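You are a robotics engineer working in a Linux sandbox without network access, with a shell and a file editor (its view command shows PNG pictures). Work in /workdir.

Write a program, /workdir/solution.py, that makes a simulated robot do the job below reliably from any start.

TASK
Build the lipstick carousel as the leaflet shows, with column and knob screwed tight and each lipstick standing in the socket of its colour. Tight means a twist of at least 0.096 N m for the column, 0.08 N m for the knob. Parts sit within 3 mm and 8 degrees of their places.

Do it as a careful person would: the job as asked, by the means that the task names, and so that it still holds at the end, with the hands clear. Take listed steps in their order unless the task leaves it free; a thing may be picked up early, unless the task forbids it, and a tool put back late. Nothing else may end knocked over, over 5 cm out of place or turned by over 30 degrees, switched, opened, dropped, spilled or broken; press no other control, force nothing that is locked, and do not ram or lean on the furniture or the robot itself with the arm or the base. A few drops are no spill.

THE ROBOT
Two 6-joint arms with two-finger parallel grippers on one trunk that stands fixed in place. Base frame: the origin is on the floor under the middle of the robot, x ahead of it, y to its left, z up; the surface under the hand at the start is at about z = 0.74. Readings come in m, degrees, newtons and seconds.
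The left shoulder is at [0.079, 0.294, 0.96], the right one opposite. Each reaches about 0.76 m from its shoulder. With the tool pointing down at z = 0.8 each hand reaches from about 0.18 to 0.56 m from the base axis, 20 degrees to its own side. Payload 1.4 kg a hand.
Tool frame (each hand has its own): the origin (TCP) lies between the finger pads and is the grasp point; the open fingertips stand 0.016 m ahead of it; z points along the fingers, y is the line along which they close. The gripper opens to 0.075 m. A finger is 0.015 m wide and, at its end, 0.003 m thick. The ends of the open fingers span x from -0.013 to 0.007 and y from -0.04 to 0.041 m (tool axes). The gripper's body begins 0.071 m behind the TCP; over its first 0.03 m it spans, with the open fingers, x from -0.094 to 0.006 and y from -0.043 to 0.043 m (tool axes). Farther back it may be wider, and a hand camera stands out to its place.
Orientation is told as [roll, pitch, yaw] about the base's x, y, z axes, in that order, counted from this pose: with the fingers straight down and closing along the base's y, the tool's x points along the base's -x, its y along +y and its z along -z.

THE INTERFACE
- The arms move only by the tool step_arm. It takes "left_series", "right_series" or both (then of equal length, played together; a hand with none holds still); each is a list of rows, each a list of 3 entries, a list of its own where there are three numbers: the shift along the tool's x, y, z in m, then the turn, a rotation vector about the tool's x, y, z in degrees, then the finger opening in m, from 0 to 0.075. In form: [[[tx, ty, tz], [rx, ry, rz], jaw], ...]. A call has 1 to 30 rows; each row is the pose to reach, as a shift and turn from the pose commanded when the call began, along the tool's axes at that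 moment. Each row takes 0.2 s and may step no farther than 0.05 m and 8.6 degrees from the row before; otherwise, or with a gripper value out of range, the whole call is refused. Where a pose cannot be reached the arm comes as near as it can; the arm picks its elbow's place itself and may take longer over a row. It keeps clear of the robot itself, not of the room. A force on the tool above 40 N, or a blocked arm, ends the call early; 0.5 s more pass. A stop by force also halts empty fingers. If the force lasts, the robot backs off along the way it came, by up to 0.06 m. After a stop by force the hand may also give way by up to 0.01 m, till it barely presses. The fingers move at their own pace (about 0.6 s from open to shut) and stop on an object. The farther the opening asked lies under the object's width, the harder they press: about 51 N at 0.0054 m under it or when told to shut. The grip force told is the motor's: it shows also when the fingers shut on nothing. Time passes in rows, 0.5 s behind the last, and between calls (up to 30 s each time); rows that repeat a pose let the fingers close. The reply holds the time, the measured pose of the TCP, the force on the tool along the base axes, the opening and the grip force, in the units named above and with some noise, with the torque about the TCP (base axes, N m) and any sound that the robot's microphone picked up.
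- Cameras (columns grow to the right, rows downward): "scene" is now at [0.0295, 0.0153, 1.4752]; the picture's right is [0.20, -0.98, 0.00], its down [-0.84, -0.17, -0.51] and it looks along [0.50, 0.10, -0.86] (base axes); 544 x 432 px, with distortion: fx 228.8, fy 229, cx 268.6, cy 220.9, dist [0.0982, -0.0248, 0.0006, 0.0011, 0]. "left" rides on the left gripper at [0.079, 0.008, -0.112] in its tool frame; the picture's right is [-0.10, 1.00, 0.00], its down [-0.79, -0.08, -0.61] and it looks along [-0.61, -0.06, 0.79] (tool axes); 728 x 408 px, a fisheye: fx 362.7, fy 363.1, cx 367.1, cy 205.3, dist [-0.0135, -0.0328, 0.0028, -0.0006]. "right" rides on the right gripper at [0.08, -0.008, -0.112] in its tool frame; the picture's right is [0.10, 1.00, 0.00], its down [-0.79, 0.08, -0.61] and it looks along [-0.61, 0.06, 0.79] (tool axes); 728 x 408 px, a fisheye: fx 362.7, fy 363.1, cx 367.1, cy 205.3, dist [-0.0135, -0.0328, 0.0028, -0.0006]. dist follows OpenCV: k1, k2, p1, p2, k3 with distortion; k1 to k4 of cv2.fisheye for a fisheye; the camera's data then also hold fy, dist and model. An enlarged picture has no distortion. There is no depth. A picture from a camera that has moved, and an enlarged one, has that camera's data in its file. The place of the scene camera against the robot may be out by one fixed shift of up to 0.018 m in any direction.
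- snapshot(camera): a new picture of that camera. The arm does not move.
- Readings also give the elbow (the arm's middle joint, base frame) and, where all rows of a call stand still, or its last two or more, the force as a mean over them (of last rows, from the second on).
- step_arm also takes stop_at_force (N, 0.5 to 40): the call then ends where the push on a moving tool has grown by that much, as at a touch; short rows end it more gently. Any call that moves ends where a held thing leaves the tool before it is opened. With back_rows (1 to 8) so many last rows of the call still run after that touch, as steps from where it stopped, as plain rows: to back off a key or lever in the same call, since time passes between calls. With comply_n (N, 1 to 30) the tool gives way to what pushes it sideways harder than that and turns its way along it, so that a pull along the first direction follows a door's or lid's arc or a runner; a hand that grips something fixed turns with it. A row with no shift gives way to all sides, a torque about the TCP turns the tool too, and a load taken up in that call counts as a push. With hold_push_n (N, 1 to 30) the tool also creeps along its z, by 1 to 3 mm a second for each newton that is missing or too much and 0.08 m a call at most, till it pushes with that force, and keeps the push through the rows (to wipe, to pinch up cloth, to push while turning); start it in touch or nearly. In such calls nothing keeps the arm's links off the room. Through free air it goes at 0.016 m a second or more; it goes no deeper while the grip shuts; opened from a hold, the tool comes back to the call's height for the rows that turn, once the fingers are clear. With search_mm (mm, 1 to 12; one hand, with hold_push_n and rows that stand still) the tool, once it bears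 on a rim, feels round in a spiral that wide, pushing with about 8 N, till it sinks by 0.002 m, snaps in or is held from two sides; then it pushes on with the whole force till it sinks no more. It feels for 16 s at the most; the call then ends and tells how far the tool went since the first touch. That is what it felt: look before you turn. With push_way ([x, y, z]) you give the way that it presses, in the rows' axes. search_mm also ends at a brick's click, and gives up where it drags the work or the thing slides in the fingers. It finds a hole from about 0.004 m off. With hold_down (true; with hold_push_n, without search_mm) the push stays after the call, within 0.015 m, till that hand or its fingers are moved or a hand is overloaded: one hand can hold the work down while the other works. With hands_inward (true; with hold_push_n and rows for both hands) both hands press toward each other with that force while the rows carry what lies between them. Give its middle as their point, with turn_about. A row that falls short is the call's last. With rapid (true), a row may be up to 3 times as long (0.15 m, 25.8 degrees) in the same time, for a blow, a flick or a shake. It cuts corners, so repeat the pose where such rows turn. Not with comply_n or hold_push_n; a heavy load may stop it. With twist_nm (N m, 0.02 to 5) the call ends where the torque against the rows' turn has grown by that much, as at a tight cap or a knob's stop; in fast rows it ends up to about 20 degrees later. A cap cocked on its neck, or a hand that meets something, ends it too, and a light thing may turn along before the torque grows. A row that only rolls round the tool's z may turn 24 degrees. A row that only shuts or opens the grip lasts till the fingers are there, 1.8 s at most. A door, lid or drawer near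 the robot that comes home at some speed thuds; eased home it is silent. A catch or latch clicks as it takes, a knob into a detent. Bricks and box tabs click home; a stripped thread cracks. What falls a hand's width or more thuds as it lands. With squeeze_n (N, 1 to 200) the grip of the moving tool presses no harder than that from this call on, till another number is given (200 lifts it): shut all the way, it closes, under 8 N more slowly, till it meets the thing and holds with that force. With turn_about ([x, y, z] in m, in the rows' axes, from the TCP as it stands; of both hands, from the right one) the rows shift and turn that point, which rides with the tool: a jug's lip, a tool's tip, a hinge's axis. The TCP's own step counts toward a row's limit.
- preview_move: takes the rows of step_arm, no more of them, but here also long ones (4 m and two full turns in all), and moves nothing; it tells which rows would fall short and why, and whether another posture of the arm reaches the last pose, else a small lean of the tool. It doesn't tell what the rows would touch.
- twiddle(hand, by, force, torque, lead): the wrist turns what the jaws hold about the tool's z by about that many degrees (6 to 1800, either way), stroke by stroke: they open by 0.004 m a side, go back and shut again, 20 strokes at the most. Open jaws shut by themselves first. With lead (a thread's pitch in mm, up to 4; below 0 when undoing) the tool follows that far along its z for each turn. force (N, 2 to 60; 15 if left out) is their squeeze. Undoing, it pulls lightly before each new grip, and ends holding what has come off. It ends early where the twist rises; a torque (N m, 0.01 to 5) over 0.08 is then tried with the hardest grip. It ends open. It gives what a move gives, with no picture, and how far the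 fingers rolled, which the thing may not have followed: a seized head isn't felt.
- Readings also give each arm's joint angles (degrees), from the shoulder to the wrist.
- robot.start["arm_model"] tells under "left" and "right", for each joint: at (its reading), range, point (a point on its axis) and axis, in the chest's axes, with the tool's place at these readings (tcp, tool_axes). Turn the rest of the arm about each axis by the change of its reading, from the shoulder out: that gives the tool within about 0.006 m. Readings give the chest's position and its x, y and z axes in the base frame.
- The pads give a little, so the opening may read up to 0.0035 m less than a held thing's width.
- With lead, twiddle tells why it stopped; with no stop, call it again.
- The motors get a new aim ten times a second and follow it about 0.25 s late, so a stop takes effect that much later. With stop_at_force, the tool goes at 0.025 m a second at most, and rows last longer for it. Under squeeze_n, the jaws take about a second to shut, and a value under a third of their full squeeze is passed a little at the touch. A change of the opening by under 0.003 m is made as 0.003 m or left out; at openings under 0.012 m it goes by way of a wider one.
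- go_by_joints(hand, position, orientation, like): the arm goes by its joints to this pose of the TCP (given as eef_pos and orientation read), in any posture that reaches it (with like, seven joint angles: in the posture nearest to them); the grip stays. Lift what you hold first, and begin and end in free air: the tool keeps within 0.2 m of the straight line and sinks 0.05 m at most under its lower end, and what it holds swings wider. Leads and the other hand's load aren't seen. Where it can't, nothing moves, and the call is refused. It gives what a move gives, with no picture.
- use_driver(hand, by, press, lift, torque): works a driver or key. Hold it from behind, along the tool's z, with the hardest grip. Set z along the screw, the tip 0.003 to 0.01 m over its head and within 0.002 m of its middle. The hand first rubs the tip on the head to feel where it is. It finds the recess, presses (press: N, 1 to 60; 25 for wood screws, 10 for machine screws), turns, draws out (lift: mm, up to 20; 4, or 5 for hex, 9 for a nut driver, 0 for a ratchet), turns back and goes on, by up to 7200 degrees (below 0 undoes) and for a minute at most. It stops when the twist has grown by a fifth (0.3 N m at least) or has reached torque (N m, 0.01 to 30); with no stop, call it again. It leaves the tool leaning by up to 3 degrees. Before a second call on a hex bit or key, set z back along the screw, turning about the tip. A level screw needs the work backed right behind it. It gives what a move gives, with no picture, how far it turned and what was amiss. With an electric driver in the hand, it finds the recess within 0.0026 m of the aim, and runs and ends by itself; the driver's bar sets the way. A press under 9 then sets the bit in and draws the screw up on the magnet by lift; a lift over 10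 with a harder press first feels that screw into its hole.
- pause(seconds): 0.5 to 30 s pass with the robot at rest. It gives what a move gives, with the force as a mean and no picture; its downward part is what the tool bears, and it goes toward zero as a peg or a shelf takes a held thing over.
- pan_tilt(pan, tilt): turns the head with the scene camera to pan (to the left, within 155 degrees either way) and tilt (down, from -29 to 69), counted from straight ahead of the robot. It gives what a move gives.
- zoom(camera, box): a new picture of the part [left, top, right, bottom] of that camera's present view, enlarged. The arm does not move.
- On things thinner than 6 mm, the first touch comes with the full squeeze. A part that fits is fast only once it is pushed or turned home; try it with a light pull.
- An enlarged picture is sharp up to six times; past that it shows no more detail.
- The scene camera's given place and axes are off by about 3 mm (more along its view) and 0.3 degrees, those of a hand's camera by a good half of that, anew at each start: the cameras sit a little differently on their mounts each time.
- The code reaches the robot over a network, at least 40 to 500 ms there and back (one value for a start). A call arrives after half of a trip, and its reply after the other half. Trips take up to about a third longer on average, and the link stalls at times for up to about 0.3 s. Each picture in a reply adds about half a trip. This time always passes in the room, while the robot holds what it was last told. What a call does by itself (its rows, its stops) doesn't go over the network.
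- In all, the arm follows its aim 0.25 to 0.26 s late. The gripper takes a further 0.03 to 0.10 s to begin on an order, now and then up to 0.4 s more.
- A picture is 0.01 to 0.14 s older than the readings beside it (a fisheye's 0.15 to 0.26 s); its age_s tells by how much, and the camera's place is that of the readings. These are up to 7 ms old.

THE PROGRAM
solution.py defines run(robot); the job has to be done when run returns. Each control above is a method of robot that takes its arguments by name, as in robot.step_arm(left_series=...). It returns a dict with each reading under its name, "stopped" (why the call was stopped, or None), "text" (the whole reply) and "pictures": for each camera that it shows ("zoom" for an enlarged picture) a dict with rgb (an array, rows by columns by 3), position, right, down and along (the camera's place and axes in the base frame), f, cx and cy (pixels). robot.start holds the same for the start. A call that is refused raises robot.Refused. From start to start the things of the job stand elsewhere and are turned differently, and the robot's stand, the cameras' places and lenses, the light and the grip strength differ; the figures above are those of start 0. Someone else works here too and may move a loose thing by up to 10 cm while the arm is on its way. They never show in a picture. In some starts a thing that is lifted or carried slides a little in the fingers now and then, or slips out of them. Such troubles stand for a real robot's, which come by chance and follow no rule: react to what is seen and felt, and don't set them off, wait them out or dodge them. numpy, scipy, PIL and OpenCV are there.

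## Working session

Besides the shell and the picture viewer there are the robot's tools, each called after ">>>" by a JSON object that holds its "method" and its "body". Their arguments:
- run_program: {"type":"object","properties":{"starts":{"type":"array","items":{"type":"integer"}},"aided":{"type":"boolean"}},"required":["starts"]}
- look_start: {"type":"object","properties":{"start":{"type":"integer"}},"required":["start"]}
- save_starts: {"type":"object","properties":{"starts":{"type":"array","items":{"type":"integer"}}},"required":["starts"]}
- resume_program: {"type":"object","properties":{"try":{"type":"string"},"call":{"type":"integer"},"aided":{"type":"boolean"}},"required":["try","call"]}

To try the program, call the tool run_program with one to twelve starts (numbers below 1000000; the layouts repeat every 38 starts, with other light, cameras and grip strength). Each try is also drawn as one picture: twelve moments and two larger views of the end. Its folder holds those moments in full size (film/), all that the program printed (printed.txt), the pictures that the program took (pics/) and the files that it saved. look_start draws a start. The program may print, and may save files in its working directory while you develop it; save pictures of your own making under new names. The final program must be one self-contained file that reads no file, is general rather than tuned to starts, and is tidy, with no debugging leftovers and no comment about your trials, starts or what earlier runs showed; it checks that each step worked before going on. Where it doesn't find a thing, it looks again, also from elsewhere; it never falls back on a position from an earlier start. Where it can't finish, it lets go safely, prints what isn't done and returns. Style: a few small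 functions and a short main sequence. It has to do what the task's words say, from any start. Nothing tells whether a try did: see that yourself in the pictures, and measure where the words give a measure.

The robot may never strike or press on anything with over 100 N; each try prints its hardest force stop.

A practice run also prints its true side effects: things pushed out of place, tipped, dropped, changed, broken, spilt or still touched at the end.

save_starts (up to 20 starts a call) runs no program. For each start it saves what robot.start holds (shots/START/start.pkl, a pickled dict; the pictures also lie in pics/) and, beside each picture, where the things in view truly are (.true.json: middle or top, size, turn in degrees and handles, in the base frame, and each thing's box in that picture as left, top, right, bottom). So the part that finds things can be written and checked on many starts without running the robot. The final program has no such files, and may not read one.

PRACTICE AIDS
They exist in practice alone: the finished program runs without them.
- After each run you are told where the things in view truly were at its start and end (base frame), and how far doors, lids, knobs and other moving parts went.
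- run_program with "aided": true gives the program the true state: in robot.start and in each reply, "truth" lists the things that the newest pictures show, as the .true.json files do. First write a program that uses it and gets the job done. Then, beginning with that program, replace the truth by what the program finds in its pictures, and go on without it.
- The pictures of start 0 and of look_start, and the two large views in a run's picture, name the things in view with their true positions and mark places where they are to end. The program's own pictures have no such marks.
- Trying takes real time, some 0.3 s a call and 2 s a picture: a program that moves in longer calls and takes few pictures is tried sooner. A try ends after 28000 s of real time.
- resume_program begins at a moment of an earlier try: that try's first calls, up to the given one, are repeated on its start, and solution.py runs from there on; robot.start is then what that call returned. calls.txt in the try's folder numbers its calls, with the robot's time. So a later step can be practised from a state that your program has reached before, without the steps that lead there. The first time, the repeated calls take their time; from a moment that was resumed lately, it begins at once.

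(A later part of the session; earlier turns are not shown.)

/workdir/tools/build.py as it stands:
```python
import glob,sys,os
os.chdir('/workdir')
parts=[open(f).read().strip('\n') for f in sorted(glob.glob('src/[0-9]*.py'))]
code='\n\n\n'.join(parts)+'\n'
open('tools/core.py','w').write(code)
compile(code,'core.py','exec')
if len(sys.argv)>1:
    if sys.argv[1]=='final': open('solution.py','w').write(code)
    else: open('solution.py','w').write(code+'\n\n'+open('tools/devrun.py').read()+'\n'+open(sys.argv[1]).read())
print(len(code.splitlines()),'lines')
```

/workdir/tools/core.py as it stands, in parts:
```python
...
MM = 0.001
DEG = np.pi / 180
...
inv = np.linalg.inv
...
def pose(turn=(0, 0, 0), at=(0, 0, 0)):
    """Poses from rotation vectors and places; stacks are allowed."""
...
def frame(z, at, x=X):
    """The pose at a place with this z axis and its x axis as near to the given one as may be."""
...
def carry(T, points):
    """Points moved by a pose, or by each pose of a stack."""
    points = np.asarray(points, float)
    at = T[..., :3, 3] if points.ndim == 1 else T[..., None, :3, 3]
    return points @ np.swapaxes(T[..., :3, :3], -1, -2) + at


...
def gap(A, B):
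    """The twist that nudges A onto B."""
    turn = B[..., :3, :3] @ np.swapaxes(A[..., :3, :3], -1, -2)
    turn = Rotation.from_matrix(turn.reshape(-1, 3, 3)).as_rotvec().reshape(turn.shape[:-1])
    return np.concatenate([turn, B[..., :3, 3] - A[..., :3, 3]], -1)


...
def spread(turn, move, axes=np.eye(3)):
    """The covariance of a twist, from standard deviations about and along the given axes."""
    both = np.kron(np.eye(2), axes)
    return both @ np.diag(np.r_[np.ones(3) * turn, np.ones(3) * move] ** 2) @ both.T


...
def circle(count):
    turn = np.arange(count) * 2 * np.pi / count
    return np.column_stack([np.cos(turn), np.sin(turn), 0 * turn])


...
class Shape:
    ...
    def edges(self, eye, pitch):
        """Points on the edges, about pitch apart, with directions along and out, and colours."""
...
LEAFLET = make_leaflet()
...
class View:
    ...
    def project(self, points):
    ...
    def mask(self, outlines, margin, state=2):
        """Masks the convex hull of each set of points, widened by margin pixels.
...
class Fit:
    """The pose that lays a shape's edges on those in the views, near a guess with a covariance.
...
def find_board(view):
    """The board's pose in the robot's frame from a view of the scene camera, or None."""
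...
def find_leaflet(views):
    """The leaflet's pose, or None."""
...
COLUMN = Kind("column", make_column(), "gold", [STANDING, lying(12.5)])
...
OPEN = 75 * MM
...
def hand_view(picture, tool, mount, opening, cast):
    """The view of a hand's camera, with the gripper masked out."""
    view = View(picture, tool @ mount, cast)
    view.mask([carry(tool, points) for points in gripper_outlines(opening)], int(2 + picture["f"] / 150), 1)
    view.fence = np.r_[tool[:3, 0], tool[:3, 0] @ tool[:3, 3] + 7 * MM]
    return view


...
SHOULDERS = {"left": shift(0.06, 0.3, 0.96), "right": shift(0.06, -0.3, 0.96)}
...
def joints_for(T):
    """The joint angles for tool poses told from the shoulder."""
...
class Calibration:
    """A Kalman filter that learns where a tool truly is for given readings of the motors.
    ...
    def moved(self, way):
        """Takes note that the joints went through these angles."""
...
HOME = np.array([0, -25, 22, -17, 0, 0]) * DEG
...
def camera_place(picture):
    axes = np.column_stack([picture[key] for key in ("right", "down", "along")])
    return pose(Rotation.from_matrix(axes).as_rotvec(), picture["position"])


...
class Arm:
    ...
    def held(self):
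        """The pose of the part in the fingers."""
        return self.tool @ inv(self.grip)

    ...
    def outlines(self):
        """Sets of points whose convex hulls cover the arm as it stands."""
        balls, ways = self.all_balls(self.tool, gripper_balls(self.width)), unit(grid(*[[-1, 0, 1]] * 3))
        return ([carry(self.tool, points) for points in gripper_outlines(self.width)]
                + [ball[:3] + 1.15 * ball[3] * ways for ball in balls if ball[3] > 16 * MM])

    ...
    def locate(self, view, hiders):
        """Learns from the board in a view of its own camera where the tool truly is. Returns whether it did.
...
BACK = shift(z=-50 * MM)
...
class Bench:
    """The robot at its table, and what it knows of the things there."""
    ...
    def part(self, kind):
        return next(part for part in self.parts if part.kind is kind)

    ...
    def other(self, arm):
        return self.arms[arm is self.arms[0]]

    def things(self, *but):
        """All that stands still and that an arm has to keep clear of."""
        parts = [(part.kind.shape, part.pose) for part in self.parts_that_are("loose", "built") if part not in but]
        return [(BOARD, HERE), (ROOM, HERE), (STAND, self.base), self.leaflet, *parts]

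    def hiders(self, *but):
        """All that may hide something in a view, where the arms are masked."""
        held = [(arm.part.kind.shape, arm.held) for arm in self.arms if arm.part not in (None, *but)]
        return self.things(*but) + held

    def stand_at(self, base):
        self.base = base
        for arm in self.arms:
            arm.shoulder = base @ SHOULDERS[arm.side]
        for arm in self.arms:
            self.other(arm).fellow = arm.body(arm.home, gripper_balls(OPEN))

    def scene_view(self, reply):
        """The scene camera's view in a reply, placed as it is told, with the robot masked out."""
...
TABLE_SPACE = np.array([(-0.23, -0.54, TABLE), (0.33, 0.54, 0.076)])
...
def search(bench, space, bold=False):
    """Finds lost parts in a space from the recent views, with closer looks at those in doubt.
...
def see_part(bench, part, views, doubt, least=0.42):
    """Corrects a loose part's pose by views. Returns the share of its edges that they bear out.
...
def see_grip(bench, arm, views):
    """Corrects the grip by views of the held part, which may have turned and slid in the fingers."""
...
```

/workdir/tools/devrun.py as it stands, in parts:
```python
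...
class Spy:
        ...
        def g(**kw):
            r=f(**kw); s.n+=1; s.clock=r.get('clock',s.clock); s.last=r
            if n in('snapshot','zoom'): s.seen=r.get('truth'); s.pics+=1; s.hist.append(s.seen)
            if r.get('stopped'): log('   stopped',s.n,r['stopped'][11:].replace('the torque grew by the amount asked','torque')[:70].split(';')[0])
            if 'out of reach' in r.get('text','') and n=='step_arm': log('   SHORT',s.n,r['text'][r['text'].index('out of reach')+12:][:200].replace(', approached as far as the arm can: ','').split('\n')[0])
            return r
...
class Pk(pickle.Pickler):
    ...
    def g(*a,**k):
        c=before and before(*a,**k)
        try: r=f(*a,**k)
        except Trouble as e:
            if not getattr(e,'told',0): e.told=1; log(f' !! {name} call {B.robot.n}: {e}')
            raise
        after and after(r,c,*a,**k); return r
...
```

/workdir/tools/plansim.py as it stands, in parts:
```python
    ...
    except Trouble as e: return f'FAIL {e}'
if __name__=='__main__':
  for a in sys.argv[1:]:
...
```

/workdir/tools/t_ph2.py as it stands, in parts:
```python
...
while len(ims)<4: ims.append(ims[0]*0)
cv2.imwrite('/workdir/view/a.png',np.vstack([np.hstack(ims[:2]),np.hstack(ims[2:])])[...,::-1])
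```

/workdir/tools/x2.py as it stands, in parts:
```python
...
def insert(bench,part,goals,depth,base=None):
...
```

```bash
cd /workdir && cat src/60_bench.py src/50_arm.py
```

```text
# ---------------------------------------------------------------- the work place

LOW_SPACE = (Shape().box((-235, -560, -200), (300, 560, 95)), HERE)
UNKNOWN_LEAFLET = (Shape().box((0, -400, -300), (300, 400, 0)), shift(0.115) @ SLOPE)


class Bench:
    """The robot at its table, and what it knows of the things there."""

    def __init__(self, robot):
        self.robot, self.arms = robot, [Arm(robot, "left"), Arm(robot, "right")]
        self.mishaps = Trouble, ValueError, robot.Refused
        self.leaflet, self.views, self.sockets = UNKNOWN_LEAFLET, [], {}
        self.parts = [Part(kind) for kind in [DIVIDER] * 4 + LIPSTICKS + [LOWER_TIER, UPPER_TIER, COLUMN, KNOB, RING]]
        self.parts.append(Part(FOOT, "built", HERE))
        self.stand_at(HERE)

    def part(self, kind):
        return next(part for part in self.parts if part.kind is kind)

    def parts_that_are(self, *states):
        return [part for part in self.parts if part.state in states]

    def other(self, arm):
        return self.arms[arm is self.arms[0]]

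    def things(self, *but):
        """All that stands still and that an arm has to keep clear of."""
        parts = [(part.kind.shape, part.pose) for part in self.parts_that_are("loose", "built") if part not in but]
        return [(BOARD, HERE), (ROOM, HERE), (STAND, self.base), self.leaflet, *parts]

    def hiders(self, *but):
        """All that may hide something in a view, where the arms are masked."""
        held = [(arm.part.kind.shape, arm.held) for arm in self.arms if arm.part not in (None, *but)]
        return self.things(*but) + held

    def stand_at(self, base):
        self.base = base
        for arm in self.arms:
            arm.shoulder = base @ SHOULDERS[arm.side]
        for arm in self.arms:
            self.other(arm).fellow = arm.body(arm.home, gripper_balls(OPEN))

    def scene_view(self, reply):
        """The scene camera's view in a reply, placed as it is told, with the robot masked out."""
        picture = reply["pictures"]["scene"]
        view = View(picture, self.base @ camera_place(picture), colour_cast(picture))
        for arm in self.arms:
            view.mask(arm.outlines(), 3)
        view.mask([carry(self.base, grid([-0.08, 0.175], np.linspace(-0.43, 0.43, 5), [0.86]))], 0)
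        return view

    def find_own_place(self):
        """Finds the board with the scene camera, then with each hand's camera."""
        board = find_board(self.scene_view(self.robot.start))
        for arm in self.arms:
            arm.follow([arm.q, HOME])
        for pan in (0, 30, -15):
            if board is None:
                self.arms[0].follow([self.arms[0].q, HOME + [pan * DEG, 0, 0, 0, 0, 0]])
                if "head pan, tilt" in self.robot.start:
                    self.robot.pan_tilt(pan=pan, tilt=55)
                board = find_board(self.scene_view(self.robot.snapshot(camera="scene")))
        if board is None:
            raise Trouble("the board is not to be seen")
        self.stand_at(inv(frame(Z, board[:3, 3], board[:3, 0])))
        for arm in self.arms:
            arm.calibration = Calibration(arm.shoulder)
        offsets = []
        for arm in self.arms:
            self.calibrate(arm)
            offsets.append((arm.tool - arm.shoulder @ arm.read)[:3, 3])
        self.stand_at(pose(at=0.8 * np.mean(offsets, 0)) @ self.base)

    def calibrate(self, arm):
        """Learns where an arm truly is from two looks at the foot that agree."""
        seen = []
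        for _ in range(6):
            seen.append(self.look_at([0, -0.04, 0], [arm], 0.33, self.views[-2:]).located)
            if seen[-2:] == [True, True]:
                return
            if seen[-2:] == [True, False]:
                arm.calibration = Calibration(arm.shoulder)
        raise Trouble(f"the {arm.side} camera does not find the board")

    def route(self, arm, tool):
        """A clear way to a pose, high if it can be, or None."""
        other = self.other(arm)
        things = self.things() + [other.body(other.tool, other.balls())]
        for shunned, margin in (([LOW_SPACE], 22 * MM), ([], 22 * MM), ([], 12 * MM), ([], 5 * MM)):
            route = arm.route(tool, things, shunned, margin) if arm.reach(tool[None]) > -1 * DEG else None
            if route is not None:
                return route
        return None

    def go(self, arm, tool):
        route = self.route(arm, tool)
        if route is None:
            raise Trouble(f"there is no clear way for the {arm.side} arm")
        arm.follow(route)

    def park(self, arm):
        """Brings an empty hand to its place of rest."""
        if not arm.part:
            if np.abs(arm.q - HOME).max() > 8 * DEG:
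                self.go(arm, arm.home)
            arm.opening = OPEN

    def travel(self, arm, tool):
        """Like go; for more than a short way the other arm makes room first."""
        if arm.miss(tool) > 20 * MM:
            self.park(self.other(arm))
        self.go(arm, tool)

    def look(self, arm):
        """A view of a hand's camera, placed by the board if that is in it.

        Loose parts that it should show and does not are lost.
        """
        view = arm.picture()
        view.mask(self.other(arm).outlines(), 2)
        view.arm, view.located = arm, arm.locate(view, self.hiders()[2:])
        self.views = self.views[-23:] + [view]
        for part in [] if self.parts_that_are("lost") else self.parts_that_are("loose"):
            if part.alarms < 3 and view.pixel_size(part.middle) < 1.1 * MM and is_gone(part, view, self.hiders(part)):
                part.state, part.alarms = "lost", part.alarms + 1
        return view

    def outlooks(self, arm, target, distance, busy=()):
        """Poses of the tool that point its camera at a place from about this distance and that are
        clear of busy things too, the ways from the place to the camera, and the merits of the poses."""
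        around, steep, farther = grid(np.arange(24) * 15 * DEG, np.arange(10, 66, 9) * DEG, [1, 1.2, 1.45]).T
        tools = pose(at=target) @ spin(Z, around) @ DOWN @ spin(Y, 26 * DEG - steep)
        tools = tools @ pose(at=np.outer(-distance * farther, spin(Y, -26 * DEG)[:3, 2]) - arm.mount[:3, 3])
        good = arm.reach(tools) > 2 * DEG
        good[good] = arm.room(tools[good], [*self.things(), LOW_SPACE, *busy], arm.balls()) > 25 * MM
        tools = tools[good]
        merits = 4 * (1 - farther[good]) - norm((arm.joints(tools) - arm.q) * STRIDES, axis=1)
        return tools, unit(carry(tools, arm.mount[:3, 3]) - target), merits

    def look_at(self, target, arms=None, distance=0.27, earlier=()):
        """Takes a look at a place from a new side, with the one of the arms that suits best."""
        options = []
        for arm in arms or self.arms:
            tools, ways, merits = self.outlooks(arm, target, distance)
            sight = clearance(target + ways[:, None] * np.linspace(0.05, 0.2, 12)[:, None], self.things()).min(1)
            merits += 10 * sight - np.abs(np.arccos(ways[:, 2]) - 28 * DEG)
            for view in earlier:
                merits -= np.exp(-(norm(ways - unit(view.place[:3, 3] - target), axis=1) / 0.4) ** 2)
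            options += [(merit, arm, tool) for merit, tool in zip(merits, tools)]
        if not options:
            raise Trouble("there is no outlook on that place")
        _, arm, tool = max(options, key=lambda option: option[0])
        self.travel(arm, tool)
        return self.look(arm)

    def watch(self, arm, sink):
        """A list with the other arm's view from the side of what an arm holds, if there is one to be had.

        The other arm leaves room for the first to sink so far and to draw back.
        """
        other, low = self.other(arm), shift(z=-sink) @ arm.tool
        busy = [arm.body(tool, arm.balls(), 60 * MM) for tool in (arm.tool, low, low @ BACK)]
        tools, ways, merits = self.outlooks(other, arm.held[:3, 3], 0.28, busy)
        points = carry(arm.held, arm.part.kind.inside[:25])
        hiders = [*self.things(), (Shape().of_balls(gripper_balls(arm.width)), arm.tool)]
        shown = np.array([in_sight(eye, points, hiders).mean() for eye in carry(tools, other.mount[:3, 3])])
        merits += np.log(shown + 0.05) + 2 * np.abs(ways @ arm.tool[:3, 1])
        for tool in tools[np.argsort(-merits)[:2]]:
            route = self.route(other, tool)
            if route is not None:
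                other.follow(route)
                return [self.look(other)]
        return []
# ---------------------------------------------------------------- moving an arm

HOME = np.array([0, -25, 22, -17, 0, 0]) * DEG
STRIDES = np.array([0.4, 0.4, 0.35, 0.25, 0.2, 0.12])
MOST_LAG = np.r_[[1.2 * DEG] * 3, [14 * MM] * 3]
STRETCHED = -45 * DEG


def camera_place(picture):
    axes = np.column_stack([picture[key] for key in ("right", "down", "along")])
    return pose(Rotation.from_matrix(axes).as_rotvec(), picture["position"])


def rows_between(a, b):
    """The aims that lead from one to the next. A stretched arm sags unless its elbow turns slowly."""
    elbows = np.minimum(joints_for(np.array([a, b]))[:, 2], STRETCHED)
    return between(a, b, (15 if elbows.min() < STRETCHED else 45) * MM, 8 * DEG, np.ptp(elbows) / (1.3 * DEG))


class Arm:
    """One arm with its gripper and camera. Poses given to it are true ones, in the board's frame."""

    def __init__(self, robot, side):
        self.robot, self.side, self.read = robot, side, None
        self.calibration, self.shoulder = Calibration(SHOULDERS[side]), SHOULDERS[side]
        self.take_in(robot.start)
        self.aim, self.lag, self.opening, self.attempts = self.read, np.zeros(6), OPEN, []
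        self.part, self.grip, self.span, self.source, self.fellow = None, None, OPEN, None, None
        picture = robot.start["pictures"][side]
        self.mount = true_mount([picture], inv(SHOULDERS[side] @ self.read) @ camera_place(picture))
        self.cast = colour_cast(picture)

    def take_in(self, reply, way=()):
        """Keeps the readings of a reply. way holds the poses that the motors were led through."""
        read = pose(at=reply[self.side + "_eef_pos"])
        read[:3, :3] = Rotation.from_euler("xyz", reply[self.side + "_orientation"], degrees=True).as_matrix()
        read = inv(SHOULDERS[self.side]) @ read @ DOWN
        q = joints_for(read)
        if self.read is not None:
            passed = [p for p in map(joints_for, way) if abs(p[0] - q[0]) > 0.3 * DEG]
            self.calibration.moved([self.q, *passed, q])
        self.read, self.q = read, q
        self.width, self.twist = reply[self.side + "_gripper_width"], reply[self.side + "_torque"][2]

    @property
    def tool(self):
        return self.calibration.tool(self.q)

    @property
    def held(self):
        """The pose of the part in the fingers."""
        return self.tool @ inv(self.grip)

    @property
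    def home(self):
        return self.shoulder @ link_frames(HOME)[-1]

    def joints(self, tools):
        return joints_for(inv(self.shoulder) @ tools)

    def drive(self, tools, rest=1, touch=False):
        """Leads the tool through poses, one in each row.

        It aims off by as much as the motors lagged behind after the last move without touch.
        """
        aims = nudge(self.calibration.reading_for(np.array([*tools, *[tools[-1]] * rest])), self.lag)
        while len(aims):
            aims = np.concatenate([rows_between(a, b) for a, b in zip([self.aim, *aims], aims)])
            batch = np.array_split(aims, -(-len(aims) // 30))[0]
            self.play(batch)
            aims = aims[len(batch):]
        if not touch:
            self.lag = np.clip(gap(self.read, self.aim), -MOST_LAG, MOST_LAG)
            self.aim = nudge(self.read, self.lag)

    def play(self, aims):
        """One call with a row for each aim. Where the arm falls short, its aim is where it got to."""
        rows = [[twist[3:].tolist(), (twist[:3] / DEG).tolist(), float(self.opening)]
                for twist in gap(HERE, inv(self.aim) @ aims)]
        reply = self.robot.step_arm(**{self.side + "_series": rows})
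        self.take_in(reply, () if reply["stopped"] else nudge(aims, -self.lag))
        if reply["stopped"]:
            self.aim = self.read
            raise Trouble(f"the {self.side} arm was {reply['stopped']}")
        self.aim = nudge(self.read, self.lag) if "out of reach" in reply["text"] else aims[-1]
        if self.part and not self.holds():
            raise Trouble(f"the {self.part.kind.name} has left the fingers")

    def move(self, tool, step=15 * MM, touch=False):
        """Moves the tool along a straight line."""
        self.drive(between(self.tool, tool, step), touch=touch)

    def miss(self, tool):
        """How far the tool is from a pose, turns counted at a finger's length."""
        off = gap(self.tool, tool)
        return max(norm(off[3:]), 0.06 * norm(off[:3]))

    def settle(self, tool, within, step=8 * MM):
        """Moves the tool through free air, again if need be, till it is at this pose."""
        for _ in range(3):
            if self.miss(tool) > within:
                self.move(tool, step)
        if self.miss(tool) > within + 3 * MM:
            raise Trouble(f"the {self.side} hand does not get to its place")

    def jaws(self, opening, rest=2, **options):
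        self.opening = float(np.clip(opening, 0, OPEN))
        rows = [[[0, 0, 0], [0, 0, 0], self.opening]] * (1 + rest)
        self.take_in(self.robot.step_arm(**{self.side + "_series": rows}, **options))

    def holds(self):
        """Whether the fingers are shut on something."""
        return self.opening == 0 and self.width > 0.9 * MM

    def balls(self):
        """The gripper as it is now with what it holds, in the tool's frame."""
        balls = gripper_balls(max(self.width, self.opening))
        if self.part:
            skin = self.part.kind.skin.copy()
            skin[:, :3] = carry(inv(self.grip), skin[:, :3])
            balls = np.vstack([balls, skin])
        return balls

    def all_balls(self, tool, hand):
        """The balls of the links and of a hand, in the board's frame, with the tool at a pose."""
        centres = np.vstack([carry(self.shoulder, arm_centres(self.joints(tool))), carry(tool, hand[:, :3])])
        return np.column_stack([centres, np.r_[ARM_BALLS[:, 4] * MM, hand[:, 3]]])

    def body(self, tool, hand, links=20 * MM):
        """The whole arm as a thing, with the margin that the robot keeps between its arms."""
        balls = self.all_balls(tool, hand)
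        balls[:, 3] += np.where(np.arange(len(balls)) < len(ARM_BALLS), links, 20 * MM)
        return Shape().of_balls(balls), HERE

    def outlines(self):
        """Sets of points whose convex hulls cover the arm as it stands."""
        balls, ways = self.all_balls(self.tool, gripper_balls(self.width)), unit(grid(*[[-1, 0, 1]] * 3))
        return ([carry(self.tool, points) for points in gripper_outlines(self.width)]
                + [ball[:3] + 1.15 * ball[3] * ways for ball in balls if ball[3] > 16 * MM])

    def room(self, tools, things, balls, most=30 * MM):
        """How far arm and balls stay clear of things, and of the other arm's place of rest, at each pose."""
        things = [*things, self.fellow]
        centres, radii = carry(self.shoulder, arm_centres(self.joints(tools))), ARM_BALLS[:, 4] * MM
        links = (clearance(centres, things, most + radii) - radii).min(-1)
        camera = carry(tools, self.mount[:3, 3] - 10 * MM * Z)[..., None, :]
        itself = (norm(centres[..., :7, :] - camera, axis=-1) - radii[:7]).min(-1) - 28 * MM
        return np.minimum(np.minimum(links, itself), room_for(balls, tools, things, most))

    def reach(self, tools):
        """How far the joints, true and as read, are from their limits with the tool at each pose."""
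        room = joint_room(self.joints(tools))
        near = room > 0
        if near.any():
            readings = self.calibration.reading_for(tools[near], 2)
            room[near] = np.minimum(room[near], joint_room(joints_for(readings)) + 4 * DEG)
        return room

    def route(self, tool, things, shunned, margin):
        """Joint angles between which the arm can go straight to a pose, or None.

        It keeps a margin to things, and out of the shunned ones but for a steep way in or out.
        """
        tools, balls = np.array([self.tool, tool]), self.balls()
        ends, outward = self.joints(tools), np.array([[0.03], [0.07], [0.12]])
        exits = self.joints(np.concatenate([*(shift(z=outward) @ tools), *(tools @ shift(z=-outward))]))

        def room(q):
            return np.array([self.room(self.shoulder @ link_frames(q)[-1], some, balls) for some in (things, shunned)])

        def free(q):
            away = np.maximum(cdist(q * STRIDES, ends * STRIDES) - 0.02, 0)
            need = room_at_ends[:, None] - 1.5 * MM + np.multiply.outer([4 * margin, 0.3], away)
            return (room(q) >= np.minimum(need.min(2), [[margin], [0]])).all(0)

        room_at_ends, least = room(ends), LIMITS[:, 0].copy()
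        least[2] = min(STRETCHED + 10 * DEG, *ends[:, 2])
        for scatter in (0.04, 0.08, 0.15, 0.25):
            mixed = ends[0] + np.outer(RANDOM.uniform(0, 1, 70), ends[1] - ends[0])
            mixed[:20] = np.repeat(ends, 10, 0)
            lifted = nudge(link_frames(mixed)[-1], RANDOM.normal(0, scatter / 2, (70, 6)) * [4, 4, 4, 0.6, 0.6, 1])
            nodes = np.clip(np.vstack([exits, joints_for(shift(z=scatter) @ lifted)]), least, LIMITS[:, 1])
            nodes = np.vstack([ends, nodes[free(nodes)]])
            cost, known = cdist(nodes * STRIDES, nodes * STRIDES) + 0.02, set()
            for _ in range(200):
                path = shortest_way(cost)
                if not path:
                    break
                for a, b in set(zip(path, path[1:])) - known:
                    if not free(np.linspace(nodes[a], nodes[b], int(2 + cost[a, b] / 0.01))).all():
                        cost[a, b] = cost[b, a] = np.inf
                        break
                    known.add((a, b))
                else:
                    return nodes[path]
        return None

    def follow(self, route):
        """Goes from one set of joint angles to the next, slowing down at each."""
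        way = []
        for a, b in zip(route, route[1:]):
            count = int(2 + max(norm((b - a) * STRIDES) / 0.03, np.abs(b - a).max() / (5.5 * DEG)))
            share = np.arange(1, count + 1) / count
            way += list(a + np.outer(share - np.sin(2 * np.pi * share) / 12, b - a))
        self.drive(self.shoulder @ link_frames(np.array(way))[-1], rest=2)

    def picture(self):
        """A view from the hand's camera once the arm has come to rest, placed as the motors tell."""
        for _ in range(8):
            before = self.tool
            self.take_in(self.robot.pause(seconds=0.5))
            if self.miss(before) < 0.5 * MM:
                break
        picture = self.robot.snapshot(camera=self.side)["pictures"][self.side]
        return hand_view(picture, self.tool, self.mount, self.width, self.cast)

    def locate(self, view, hiders):
        """Learns from the board in a view of its own camera where the tool truly is. Returns whether it did.

        If the board fits poorly, it is sought again with less trust in what was learnt before.
        """
        learnt, to_board = self.calibration, repivot(-self.tool[:3, 3])
        slope, wider = to_board @ learnt.slope(self.q), learnt.doubt + 0.1 * np.diag(learnt.DOUBT ** 2)
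        fit = fit_board(view, 1.5 * slope @ learnt.doubt @ slope.T, hiders)
        if fit.share < 0.6 and fit.total > 150:
            other = fit_board(view, slope @ wider @ slope.T, hiders)
            if other.good and other.count > 1.1 * fit.count + 20:
                fit, learnt.doubt = other, wider
        if fit.good:
            learnt.learn(self.q, inv(fit.pose) @ self.tool, 4 * to_board.T @ fit.info @ to_board)
        view.place = self.tool @ self.mount
        return fit.good
```

>>> {"method": "save_starts", "body": {"starts": [281]}}

```text
shots/281: start.pkl, pics/000_scene.true.json, pics/000_right.true.json, pics/000_left.true.json
```

```bash
cd /workdir && cat src/35_finding.py; cat tools/off.py tools/core.py | head -80; cat runs/063_start281/pics/080_right.json | head -60
```

```text
# ---------------------------------------------------------------- finding the parts

FLIP = spin(X, np.pi)
STANDING = HERE[None]
BOTH_WAYS = np.array([HERE, FLIP])
ROUND = 10


def lying(radius, count=24):
    return shift(z=radius * MM) @ spin(Z, np.arange(count) * 2 * np.pi / count) @ spin(Y, np.pi / 2)


class Kind:
    """A kind of part: its shape and colour, and its postures, the ways it may lie on a flat top.

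    A turn by period degrees leaves it the same. twins are turns about its middle that leave its
    outline much the same, and marks are the coloured patches that tell them apart. leans are the
    ways it may tip within the play of a slot, and ends the ways up that it may be used.
    """

    def __init__(self, name, shape, colour, postures, period=ROUND, twins=STANDING, marks=(), leans=STANDING,
                 ends=STANDING):
        self.name, self.shape, self.colour, self.skin, self.period = name, shape, colour, shape.skin(), period
        self.middle, self.size = shift(z=shape.high[2] / 2), norm(shape.high - shape.low) / 2
        self.postures = [pose(at=carry(lies, self.middle[:3, 3]) * [-1, -1, 0]) @ lies for lies in postures]
        self.twins, self.ends = (self.middle @ some @ inv(self.middle) for some in (twins, ends))
        self.marks, self.leans = marks, leans
        points = RANDOM.uniform(shape.low - 12 * MM, shape.high + 12 * MM, (20000, 3))
        depth = shape.distance(points)
        self.inside = points[depth < 0][:80]
        self.outside = points[(depth > 7 * MM) & (norm(points[:, :2], axis=1) > shape.high[0])][:60]

    def alike(self, T):
        """The poses that cannot be told from this one."""
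        if self.period == ROUND:
            T = frame(T[:3, 2], T[:3, 3], Z)
        return np.concatenate(T @ self.ends[:, None] @ turns(360, self.period))

    def doubt(self, T, move, flat=False):
        """The covariance of a pose whose outside may be off by so much."""
        scale = np.array([0.03, 0.03, 1]) if flat else 1
        to_origin = repivot(T[:3, 3] - (T @ self.middle)[:3, 3])
        return to_origin @ spread(scale * move / self.size, move * np.where(flat, [1, 1, 0.08], 1)) @ to_origin.T


class Part:
    """A part that is "lost", "missing" after a search, "loose", "held" or "built" in.

    It is flat if it lies on a level top, and new if it has only just been found there.
    """

    def __init__(self, kind, state="lost", pose=None):
        self.kind, self.state, self.pose = kind, state, pose
        self.flat, self.new, self.alarms, self.misses = False, False, 0, 0

    @property
    def middle(self):
        return (self.pose @ self.kind.middle)[:3, 3]


class Hull:
    """For each cell of a space over the table, how well the views agree that it has a colour."""

    STEP = 4 * MM

    def __init__(self, views, low, high, things):
        axes = [np.arange(a, b, self.STEP, np.float32) for a, b in zip(low, high)]
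        self.low, self.size, self.cells = np.array(low), [len(axis) for axis in axes], grid(*axes)
        self.views, self.count, self.free = [], np.full(len(self.cells), 0.5, np.float32), True
        for view in views:
            near = np.flatnonzero(norm(self.cells - view.place[:3, 3].astype(np.float32), axis=1) < 0.42)
            pixels = view.project(self.cells[near]).astype(np.float32)
            shown = view.shows(self.cells[near], pixels)
            self.views.append((view, near[shown], pixels[shown]))
            self.count[near[shown]] += 1
        self.seen = self.count.reshape(self.size) > 1
        self.clear(things)

    def clear(self, things):
        """Leaves out the cells that known things fill."""
        self.free &= clearance(self.cells, things, 3 * MM).reshape(self.size) > 2 * MM

    def glow(self, colour):
        glow = np.full(len(self.cells), 0.2, np.float32)
        for view, cells, pixels in self.views:
            glow[cells] += view.pick(view.likeness(colour), pixels)
        return (glow / self.count).reshape(self.size)

    def guesses(self, kind):
        """For each likely place of a kind of part, the poses that best fill the cells of its
        colour there, each with whether it lies flat. Places on the table come first."""
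        glow = self.glow(kind.colour)
        unexplained = glow * self.free

        def score(poses):
            inside, outside = (ndimage.map_coordinates(
                cells, np.moveaxis((carry(poses, points) - self.low) / self.STEP, -1, 0), order=1).mean(-1)
                for cells, points in ((unexplained, kind.inside), (glow, kind.outside)))
            return inside - 0.8 * outside

        strength = ndimage.uniform_filter((unexplained * self.seen)[:, :, :12].max(2), 5)[::2, ::2]
        best = np.argsort(-strength, None)[:min(8000 // sum(map(len, kind.postures)), 9 + (strength > 0.2).sum())]
        x, y = np.array(np.unravel_index(best, strength.shape)) * 2 * self.STEP + self.low[:2, None]
        beyond = beyond_board(x, y)
        spots = np.vstack([shift(x, y, 0)[beyond < 5 * MM], shift(x, y, TABLE)[beyond > 0]])[:, None]
        tries = [spots @ lies for lies in kind.postures]
        scores = [score(some) for some in tries]
        for spot in peaks(spots[:, 0, :3, 3], np.hstack(scores).max(1), 12, max(25 * MM, kind.size)):
            near = norm((spots - spots[spot])[:, 0, :3, 3], axis=1) < 20 * MM
            seeds = [some[near].reshape(-1, 4, 4)[marks[near].argmax()] for some, marks in zip(tries, scores)]
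            seeds = np.array([climb(score, seed, kind.doubt(seed, 4 * MM, True), 5, 150) for seed in seeds])
            best = seeds[score(seeds).argmax()]
            yield [(seed, True) for seed in seeds] + [(climb(score, best, kind.doubt(best, 7 * MM), count=200), False)]
        strength = ndimage.uniform_filter(unexplained * self.seen, 4).ravel()
        for cell in self.cells[peaks(self.cells, strength, 4, 25 * MM)]:
            middles = pose(Rotation.random(600, RANDOM).as_rotvec(), RANDOM.normal(cell, kind.size / 4, (600, 3)))
            seeds = middles[(middles[:, 2, 2] > 0.3) | (len(kind.postures) > 1)] @ inv(kind.middle)
            yield [(climb(score, seed, kind.doubt(seed, 5 * MM), count=200), False)
                   for seed in seeds[np.argsort(-score(seeds))[:3]]]


def best_views(views, kind, T, count=5):
    """The nearest of the views that show most of a part."""
    middle = (T @ kind.middle)[:3, 3]
    shown = [view for view in views if view.shows(carry(T, kind.inside)).mean() > 0.5]
    return sorted(shown, key=lambda view: view.pixel_size(middle))[:count]


def colour_share(kind, T, views, hiders):
    """How well the views have a part's colour where it would be in sight; 1 if hardly any would be."""
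    points, matches = carry(T, kind.inside), []
    for view in views:
        shown = points[view.shows(points)]
        shown = shown[in_sight(view.place[:3, 3], shown, hiders)]
        matches += list(view.pick(view.likeness(kind.colour), view.project(shown)))
    return np.mean(matches) if len(matches) > 40 else 1


def is_gone(part, view, hiders):
    """Whether a view that should show a part plainly lacks its edges, or most of them and its colour."""
    kind, T = part.kind, part.pose
    fit = Fit(kind.shape, T, kind.doubt(T, 1.5 * MM, part.flat), [view], hiders, 3 * MM, slop=0.3 * MM)
    if view.located and fit.total > 50 and fit.share < 0.28:
        return True
    return fit.share < 0.38 and colour_share(kind, T, [view], hiders) < 0.12


def overlaps(kind, T, things):
    """Whether a part in this pose would be inside other things, or be one of them once more."""
    again = any(shape is kind.shape and norm(((T - U) @ kind.middle)[:3, 3]) < 8 * MM for shape, U in things)
    return again or (clearance(carry(T, kind.inside), things) < 0.5 * MM).mean() > 0.35


def fit_part(kind, guesses, views, hiders):
    """The best fit to several views from rough guesses at one place."""
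    views, fits = best_views(views, kind, guesses[0][0]), []
    for guess, flat in guesses if views else ():
        for reach in np.multiply((15, 5, 3) if kind.size > 60 * MM else (5, 3) if kind.marks else (5,), MM):
            guess = guess @ best_twin(kind, guess, views)
            doubt = kind.doubt(guess, max(0.8 * reach, 4 * MM), flat)
            fit = Fit(kind.shape, guess, doubt, views, hiders, reach, slop=0.35 * MM)
            guess = fit.pose
        ways = unit(np.array([view.place[:3, 3] for view in views]) - fit.pose[:3, 3])
        afloat = 0 if flat and fit.share > 0.75 else abs(room_for(kind.skin, fit.pose, hiders))
        free = not overlaps(kind, fit.pose, hiders)
        fit.flat, fit.colour = flat, colour_share(kind, fit.pose, views, hiders)
        flaws = max(afloat - 1.5 * MM, 0) / (12 * MM) + max(0.45 - fit.colour, 0) + (0 if free else 0.25)
        fit.merit += fit.total * (0.06 * flat - flaws)
        well_seen = cdist(ways, ways).max() > 0.4 and (len(views) > 3 or flat and fit.share > 0.7)
        fit.likely = well_seen and fit.share > 0.42 and fit.colour > 0.25 and free
        fit.sure = fit.likely and afloat < 2.5 * MM and fit.colour > 0.38 and fit.share > 0.55
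        fits.append(fit)
    return max(fits, key=lambda fit: fit.merit, default=None)


def find_part(kind, hull, views, hiders):
    """The best fit of a kind of part anywhere in a hull, or None."""
    fits = []
    for guesses in hull.guesses(kind):
        fits += filter(None, [fit_part(kind, guesses, views, hiders)])
        if fits and fits[-1].sure and fits[-1].share > 0.75:
            break
    return max(fits, key=lambda fit: fit.merit, default=None)


def slop_for(views):
    """By how much a shape's edges may miss those in so many views, which do not quite agree."""
    return (0.2 if len(views) == 1 else 0.33) * MM


def best_twin(kind, T, views):
    """The turn of a pose about its middle by which the views show its marks best."""
    return kind.twins[np.argmax(sum(agreement(view, kind.marks, T @ kind.twins) for view in views))]


def track(kind, guess, near, far, views, hiders, enough=0.65, gain=0.15):
    """The fit within a near doubt of a guess or, if its share is not enough, a clearly better one from farther off."""
    slop = slop_for(views)
    fit = Fit(kind.shape, guess, near, views, hiders, 4 * MM, slop=slop)
    for doubt, count, enough, gain in ((far, 1500, enough, gain), (30 * far, 9000, 0.55 * enough, 0.15)):
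        if fit.share > enough or fit.total < 15:
            break
        poses = nudge(guess, RANDOM.multivariate_normal(np.zeros(6), doubt, count, method="cholesky"))
        scores = sum(contrast(view, *fit.edges_in(view, hiders)[::2], poses) for view in views)
        least = max(fit.share + gain, 0.5)
        for start in poses[peaks(carry(poses, kind.middle[:3, 3]), scores, 12, 2.5 * MM)]:
            twin = HERE if kind.period == ROUND else best_twin(kind, start, views)
            other = Fit(kind.shape, guess @ twin, near + doubt, views, hiders, 4 * MM, start @ twin, slop)
            if other.share > least and other.merit > fit.merit and not overlaps(kind, other.pose, hiders):
                fit = other
    return fit


def find_leaflet(views):
    """The leaflet's pose, or None."""
    white = np.vstack([grid([6, 14], range(-200, 201, 20), [0]), grid(range(20, 290, 20), [-204, 204], [0])]) * MM
    wood = np.vstack([grid([-8, -20], range(-200, 201, 20), [0]), grid(range(0, 130, 10), [-218, 218], [0])]) * MM

    def score(poses):
        return sum(agreement(view, [(white, "white", 0.01), (wood, "wood", 0.01)], poses) for view in views)

    x, y, yaw = grid(np.arange(0.11, 0.3, 0.014), np.arange(-0.2, 0.21, 0.04), np.arange(-24, 25, 6) * DEG).T
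    guesses = shift(x, y) @ spin(Z, yaw) @ SLOPE
    doubt = spread([0.1 * DEG, 0.3 * DEG, 3 * DEG], [8 * MM, 20 * MM, 0.5 * MM])
    guess = climb(score, guesses[score(guesses).argmax()], doubt, count=150)
    fit = Fit(LEAFLET, guess, doubt, views, reach=10 * MM)
    return fit.pose if fit.share > 0.4 else None


def turns(stop, step):
    return spin(Z, np.arange(0, stop, step) * DEG)


SLOTS = np.vstack([radius * MM * circle(4) for radius in range(24, 68, 4)]) + 13 * MM * Z
COLLARS = (np.pad(SOCKETS, ((0, 0), (0, 1)))[:, None] + 12.2 * circle(16) + 21.5 * Z) * MM
FOOT = Kind("foot", make_foot(), "white", [STANDING])
RING = Kind("bearing ring", make_ring(), "white", [STANDING])
LOWER_TIER = Kind("lower tier", make_lower_tier(), "white", [STANDING], 90, turns(90, 1) @ spin(Z, -45 * DEG),
                  [(SLOTS, "dark", 1)])
UPPER_TIER = Kind("upper tier", make_upper_tier(), "white", [STANDING], 72, turns(72, 1) @ spin(Z, -36 * DEG),
                  [(np.vstack(COLLARS), "vivid", 1)])
DIVIDER = Kind("divider", make_divider(), "rose", [turns(180, 15), lying(1.5, 12) @ spin(Z, np.pi / 2)], 180,
               leans=shift(z=5 * MM) @ spin(X, np.array([0, -5.7, 5.7]) * DEG) @ shift(z=-5 * MM), ends=BOTH_WAYS)
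COLUMN = Kind("column", make_column(), "gold", [STANDING, lying(12.5)])
KNOB = Kind("knob", make_knob(), "gold", [STANDING, shift(z=28 * MM) @ FLIP[None], lying(14, 12)])
LIPSTICKS = [Kind(colour + " lipstick", make_lipstick(colour), colour, [STANDING, lying(10)[:12]], ROUND, BOTH_WAYS,
                  [(10 * MM * circle(16) + 23 * MM * Z, colour, -1)])
             for colour in ("red", "orange", "pink", "purple", "brown")]
# offline access to checkpoints
import os,sys
sys.path.insert(0,'/workdir/tools')
from core import *
os.makedirs('/tmp/w',exist_ok=True); os.chdir('/tmp/w')
exec(open('/workdir/tools/devrun.py').read())
class Dummy: pass
"""Builds the lipstick carousel: ring, lower tier, dividers, column, upper tier, knob, lipsticks.

All places are 4x4 poses in the board's frame: the origin is where the post's axis meets the
board's top, x points away from the robot, z up. Lengths are in metres, angles in radians.
"""
import collections
import contextlib
import functools

import cv2
import numpy as np
from scipy import ndimage
from scipy.optimize import linear_sum_assignment
from scipy.sparse.csgraph import dijkstra
from scipy.spatial.distance import cdist
from scipy.spatial.transform import Rotation

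MM = 0.001
DEG = np.pi / 180
X, Y, Z = np.eye(3)
HERE = np.eye(4)
RANDOM = np.random.default_rng(0)
inv = np.linalg.inv
norm = np.linalg.norm


# ---------------------------------------------------------------- poses

def unit(v):
    return v / (norm(v, axis=-1, keepdims=True) + 1e-12)


def pose(turn=(0, 0, 0), at=(0, 0, 0)):
    """Poses from rotation vectors and places; stacks are allowed."""
    turn, at = np.broadcast_arrays(np.asarray(turn, float), np.asarray(at, float))
    T = np.tile(np.eye(4), turn.shape[:-1] + (1, 1))
    T[..., :3, :3] = Rotation.from_rotvec(turn.reshape(-1, 3).copy()).as_matrix().reshape(turn.shape + (3,))
    T[..., :3, 3] = at
    return T


def shift(x=0.0, y=0.0, z=0.0):
    return pose(at=np.stack(np.broadcast_arrays(x, y, z), -1))


def spin(axis, angle):
    return pose(np.multiply.outer(angle, axis))


def frame(z, at, x=X):
    """The pose at a place with this z axis and its x axis as near to the given one as may be."""
    z = unit(np.asarray(z, float))
    y = np.cross(z, x)
    y = unit(y if norm(y) > 1e-3 else np.cross(z, Y + Z / 2))
    T = pose(at=at)
    T[:3, :3] = np.column_stack([np.cross(y, z), y, z])
    return T


def carry(T, points):
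    """Points moved by a pose, or by each pose of a stack."""
    points = np.asarray(points, float)
    at = T[..., :3, 3] if points.ndim == 1 else T[..., None, :3, 3]
    return points @ np.swapaxes(T[..., :3, :3], -1, -2) + at


def nudge(T, twist):
    """A pose turned about its own origin by twist[:3] and shifted by twist[3:], in outer axes."""
    twist = np.asarray(twist, float)
    out = pose(twist[..., :3]) @ T
    out[..., :3, 3] = T[..., :3, 3] + twist[..., 3:]
    return out

{"position": [0.2579, 0.0851, 0.8669], "right": [-0.915, 0.4012, -0.0428], "down": [0.1447, 0.4253, 0.8934], "along": [0.3766, 0.8113, -0.4472], "f": 362.7, "cx": 367.1, "cy": 205.3, "fy": 363.1, "dist": [-0.0135, -0.0328, 0.0028, -0.0006], "model": "fisheye", "age_s": 0.172}
```

```bash
cd /workdir && export PYTHONPATH=$PYTHONPATH:/workdir/tools OMP_NUM_THREADS=1 && cat > tools/t_281.py <<'E'
import sys,os,glob,json,pickle,time
sys.path.insert(0,'/workdir/tools')
import core
from core import *
from PIL import Image
np.set_printoptions(precision=1,suppress=True,linewidth=200)
D='/workdir/runs/063_start281/pics/'
def load(f):
    p=json.load(open(f)); p['rgb']=np.array(Image.open(f[:-4]+'png').convert('RGB')); return p
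class R: start=pickle.load(open('/workdir/shots/281/start.pkl','rb')); Refused=KeyError
def setup():
    b=Bench(R)
    board=find_board(b.scene_view(R.start)); b.stand_at(inv(frame(Z,board[:3,3],board[:3,0])))
    nominal={}
    for a in b.arms:
        nominal[a.side]=inv(SHOULDERS[a.side]@a.read)@camera_place(R.start['pictures'][a.side])
        a.calibration=Calibration(a.shoulder); a.q=HOME; a.width=OPEN
    return b,nominal
def look(b,nominal,name,width=OPEN,q_other=None):
    a=b.arms['right' in name]; p=load(D+name+'.json'); a.width=width
    q=joints_for(inv(SHOULDERS[a.side])@camera_place(p)@inv(nominal[a.side])); a.calibration.moved([a.q,q]); a.q=q
    v=hand_view(p,a.tool,a.mount,width,a.cast); v.mask(b.other(a).outlines(),2); v.arm=a
    v.located=a.locate(v,b.hiders()[2:]); return v
def goto(b,nominal,name,width):
    a=b.arms['right' in name]; p=load(D+name+'.json'); a.width=width
    q=joints_for(inv(SHOULDERS[a.side])@camera_place(p)@inv(nominal[a.side])); a.calibration.moved([a.q,q]); a.q=q
def draw(views,items,out):
    ims=[]
    for v in views:
        im=v.rgb.copy(); im[v.masked==2]//=2; im[...,2][v.masked==1]=160
        im=cv2.resize(im,None,fx=2,fy=2)
        for shape,T,c in items:
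            pts=shape.edges(carry(inv(T),v.place[:3,3]),1.5*MM)[0]
            for x,y in v.project(carry(T,pts))*2+.5: cv2.circle(im,(int(x),int(y)),1,c,-1)
        ims.append(im)
    Image.fromarray(np.vstack(ims)).save(out)
if __name__=='__main__':
    b,nom=setup(); L,Rr=b.arms
    names=[os.path.basename(f)[:-5] for f in sorted(glob.glob(D+'*.json')) if 'true' not in f and '000_' not in f]
    views=[]
    for n in names[:14]:
        b.arms['right' not in n].q=HOME
        v=look(b,nom,n); views.append(v); print(n,v.located,v.place[:3,3]/MM)
    b.views=views[4:]; b.leaflet=LEAFLET,find_leaflet(b.views)
    search(b,TABLE_SPACE)
    print([(p.kind.name,p.state) for p in b.parts])
    col=b.part(COLUMN); print(col.pose[:3,3]/MM,col.pose[:3,2])
    L.q=HOME
    v=look(b,nom,'068_right',.037); print(see_part(b,col,[v],1.5*MM))
    tool=Rr.tool@inv(BACK); Rr.grip=inv(col.pose)@tool; Rr.part=col; col.state='held'
    print('grip',Rr.grip[:3,3]/MM,Rr.grip[:3,2]*100)
    goto(b,nom,'080_right',.0235)
    v1=look(b,nom,'078_left'); v2=look(b,nom,'080_right',.0235)
    print(v1.located,v2.located,'held',Rr.held[:3,3]/MM,Rr.held[:3,2]*100)
    g0=Rr.grip.copy(); items=[(COLUMN.shape,Rr.held,(0,255,0))]
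    Rr.robot=L.robot=b.robot=None
    pickle.dump((b,nom,[v1,v2]),open('/tmp/s281.pkl','wb'))
    for k in range(10):
        Rr.grip=g0; h0=Rr.held; see_grip(b,Rr,[v1,v2]); g=gap(h0,Rr.held)
        f=Fit(COLUMN.shape,Rr.held,spread(.01*DEG,.01*MM),[v1,v2],b.things(),2*MM,slop=.33*MM)
        print(k,g[:3]/DEG,g[3:]/MM,f.share,f.total,f.merit)
        items.append((COLUMN.shape,Rr.held,(255,0,0)))
    draw([v1,v2],items[::-1],'/workdir/view/a.png')
E
python tools/build.py final >/dev/null; cmp solution.py final_062.py; time python tools/t_281.py
```

```text
007_left True [-171.    68.7  269.6]
011_left True [-230.8 -102.4  227.5]
017_right True [ -44.2 -227.5  270.4]
021_right True [-190.4   12.8  263.5]
025_right True [-124.4  -62.3  242.8]
029_right True [-214.9  -83.5  252.5]
032_right True [-155.3 -227.9  257.5]
036_right True [ -55.3 -361.4  230.9]
040_right True [ -32.6 -267.8  231.2]
046_left True [-154.5  133.4  256.6]
050_left True [-235.1  245.6  256.3]
054_left True [-253.   325.7  254.4]
058_left True [-53.9 359.7 234.1]
061_left True [-31.9 266.9 232.9]
[('divider', 'loose'), ('divider', 'loose'), ('divider', 'loose'), ('divider', 'loose'), ('red lipstick', 'loose'), ('orange lipstick', 'loose'), ('pink lipstick', 'loose'), ('purple lipstick', 'loose'), ('brown lipstick', 'loose'), ('lower tier', 'loose'), ('upper tier', 'loose'), ('column', 'loose'), ('knob', 'loose'), ('bearing ring', 'loose'), ('foot', 'built')]
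[ 77.4 -28.8  12.8] [ 0.6  0.8 -0. ]
0.72
grip [ 8.3 -4.3  3.6] [-70.7  56.5  42.5]
True True held [-168.1  188.    29.7] [48.4 87.4 -3.8]
0 [-3.3  1.3 -0.7] [ 0.1 -3.5  5.8] 0.8111111111111111 90 41.5
1 [-3.3  1.4 -0.7] [ 0.  -3.5  5.9] 0.8 90 40.5
2 [-3.3  1.4 -0.7] [ 0.  -3.5  5.9] 0.8111111111111111 90 41.5
3 [-3.4  1.4 -0.7] [-0.  -3.7  6. ] 0.7912087912087912 91 40.150000000000006
4 [-3.3  1.4 -0.7] [ 0.  -3.5  5.9] 0.8222222222222222 90 42.5
5 [-3.3  1.4 -0.7] [ 0.  -3.5  5.9] 0.8111111111111111 90 41.5
6 [-3.3  1.4 -0.7] [ 0.  -3.5  5.8] 0.8333333333333334 90 43.5
7 [-3.3  1.4 -0.7] [ 0.  -3.5  5.9] 0.8111111111111111 90 41.5
8 [-3.4  1.4 -0.7] [ 0.  -3.5  5.9] 0.8 90 40.5
9 [-3.3  1.4 -0.7] [ 0.  -3.5  5.8] 0.8111111111111111 90 41.5
real	0m37.192s
user	0m36.281s
sys	0m0.869s
```

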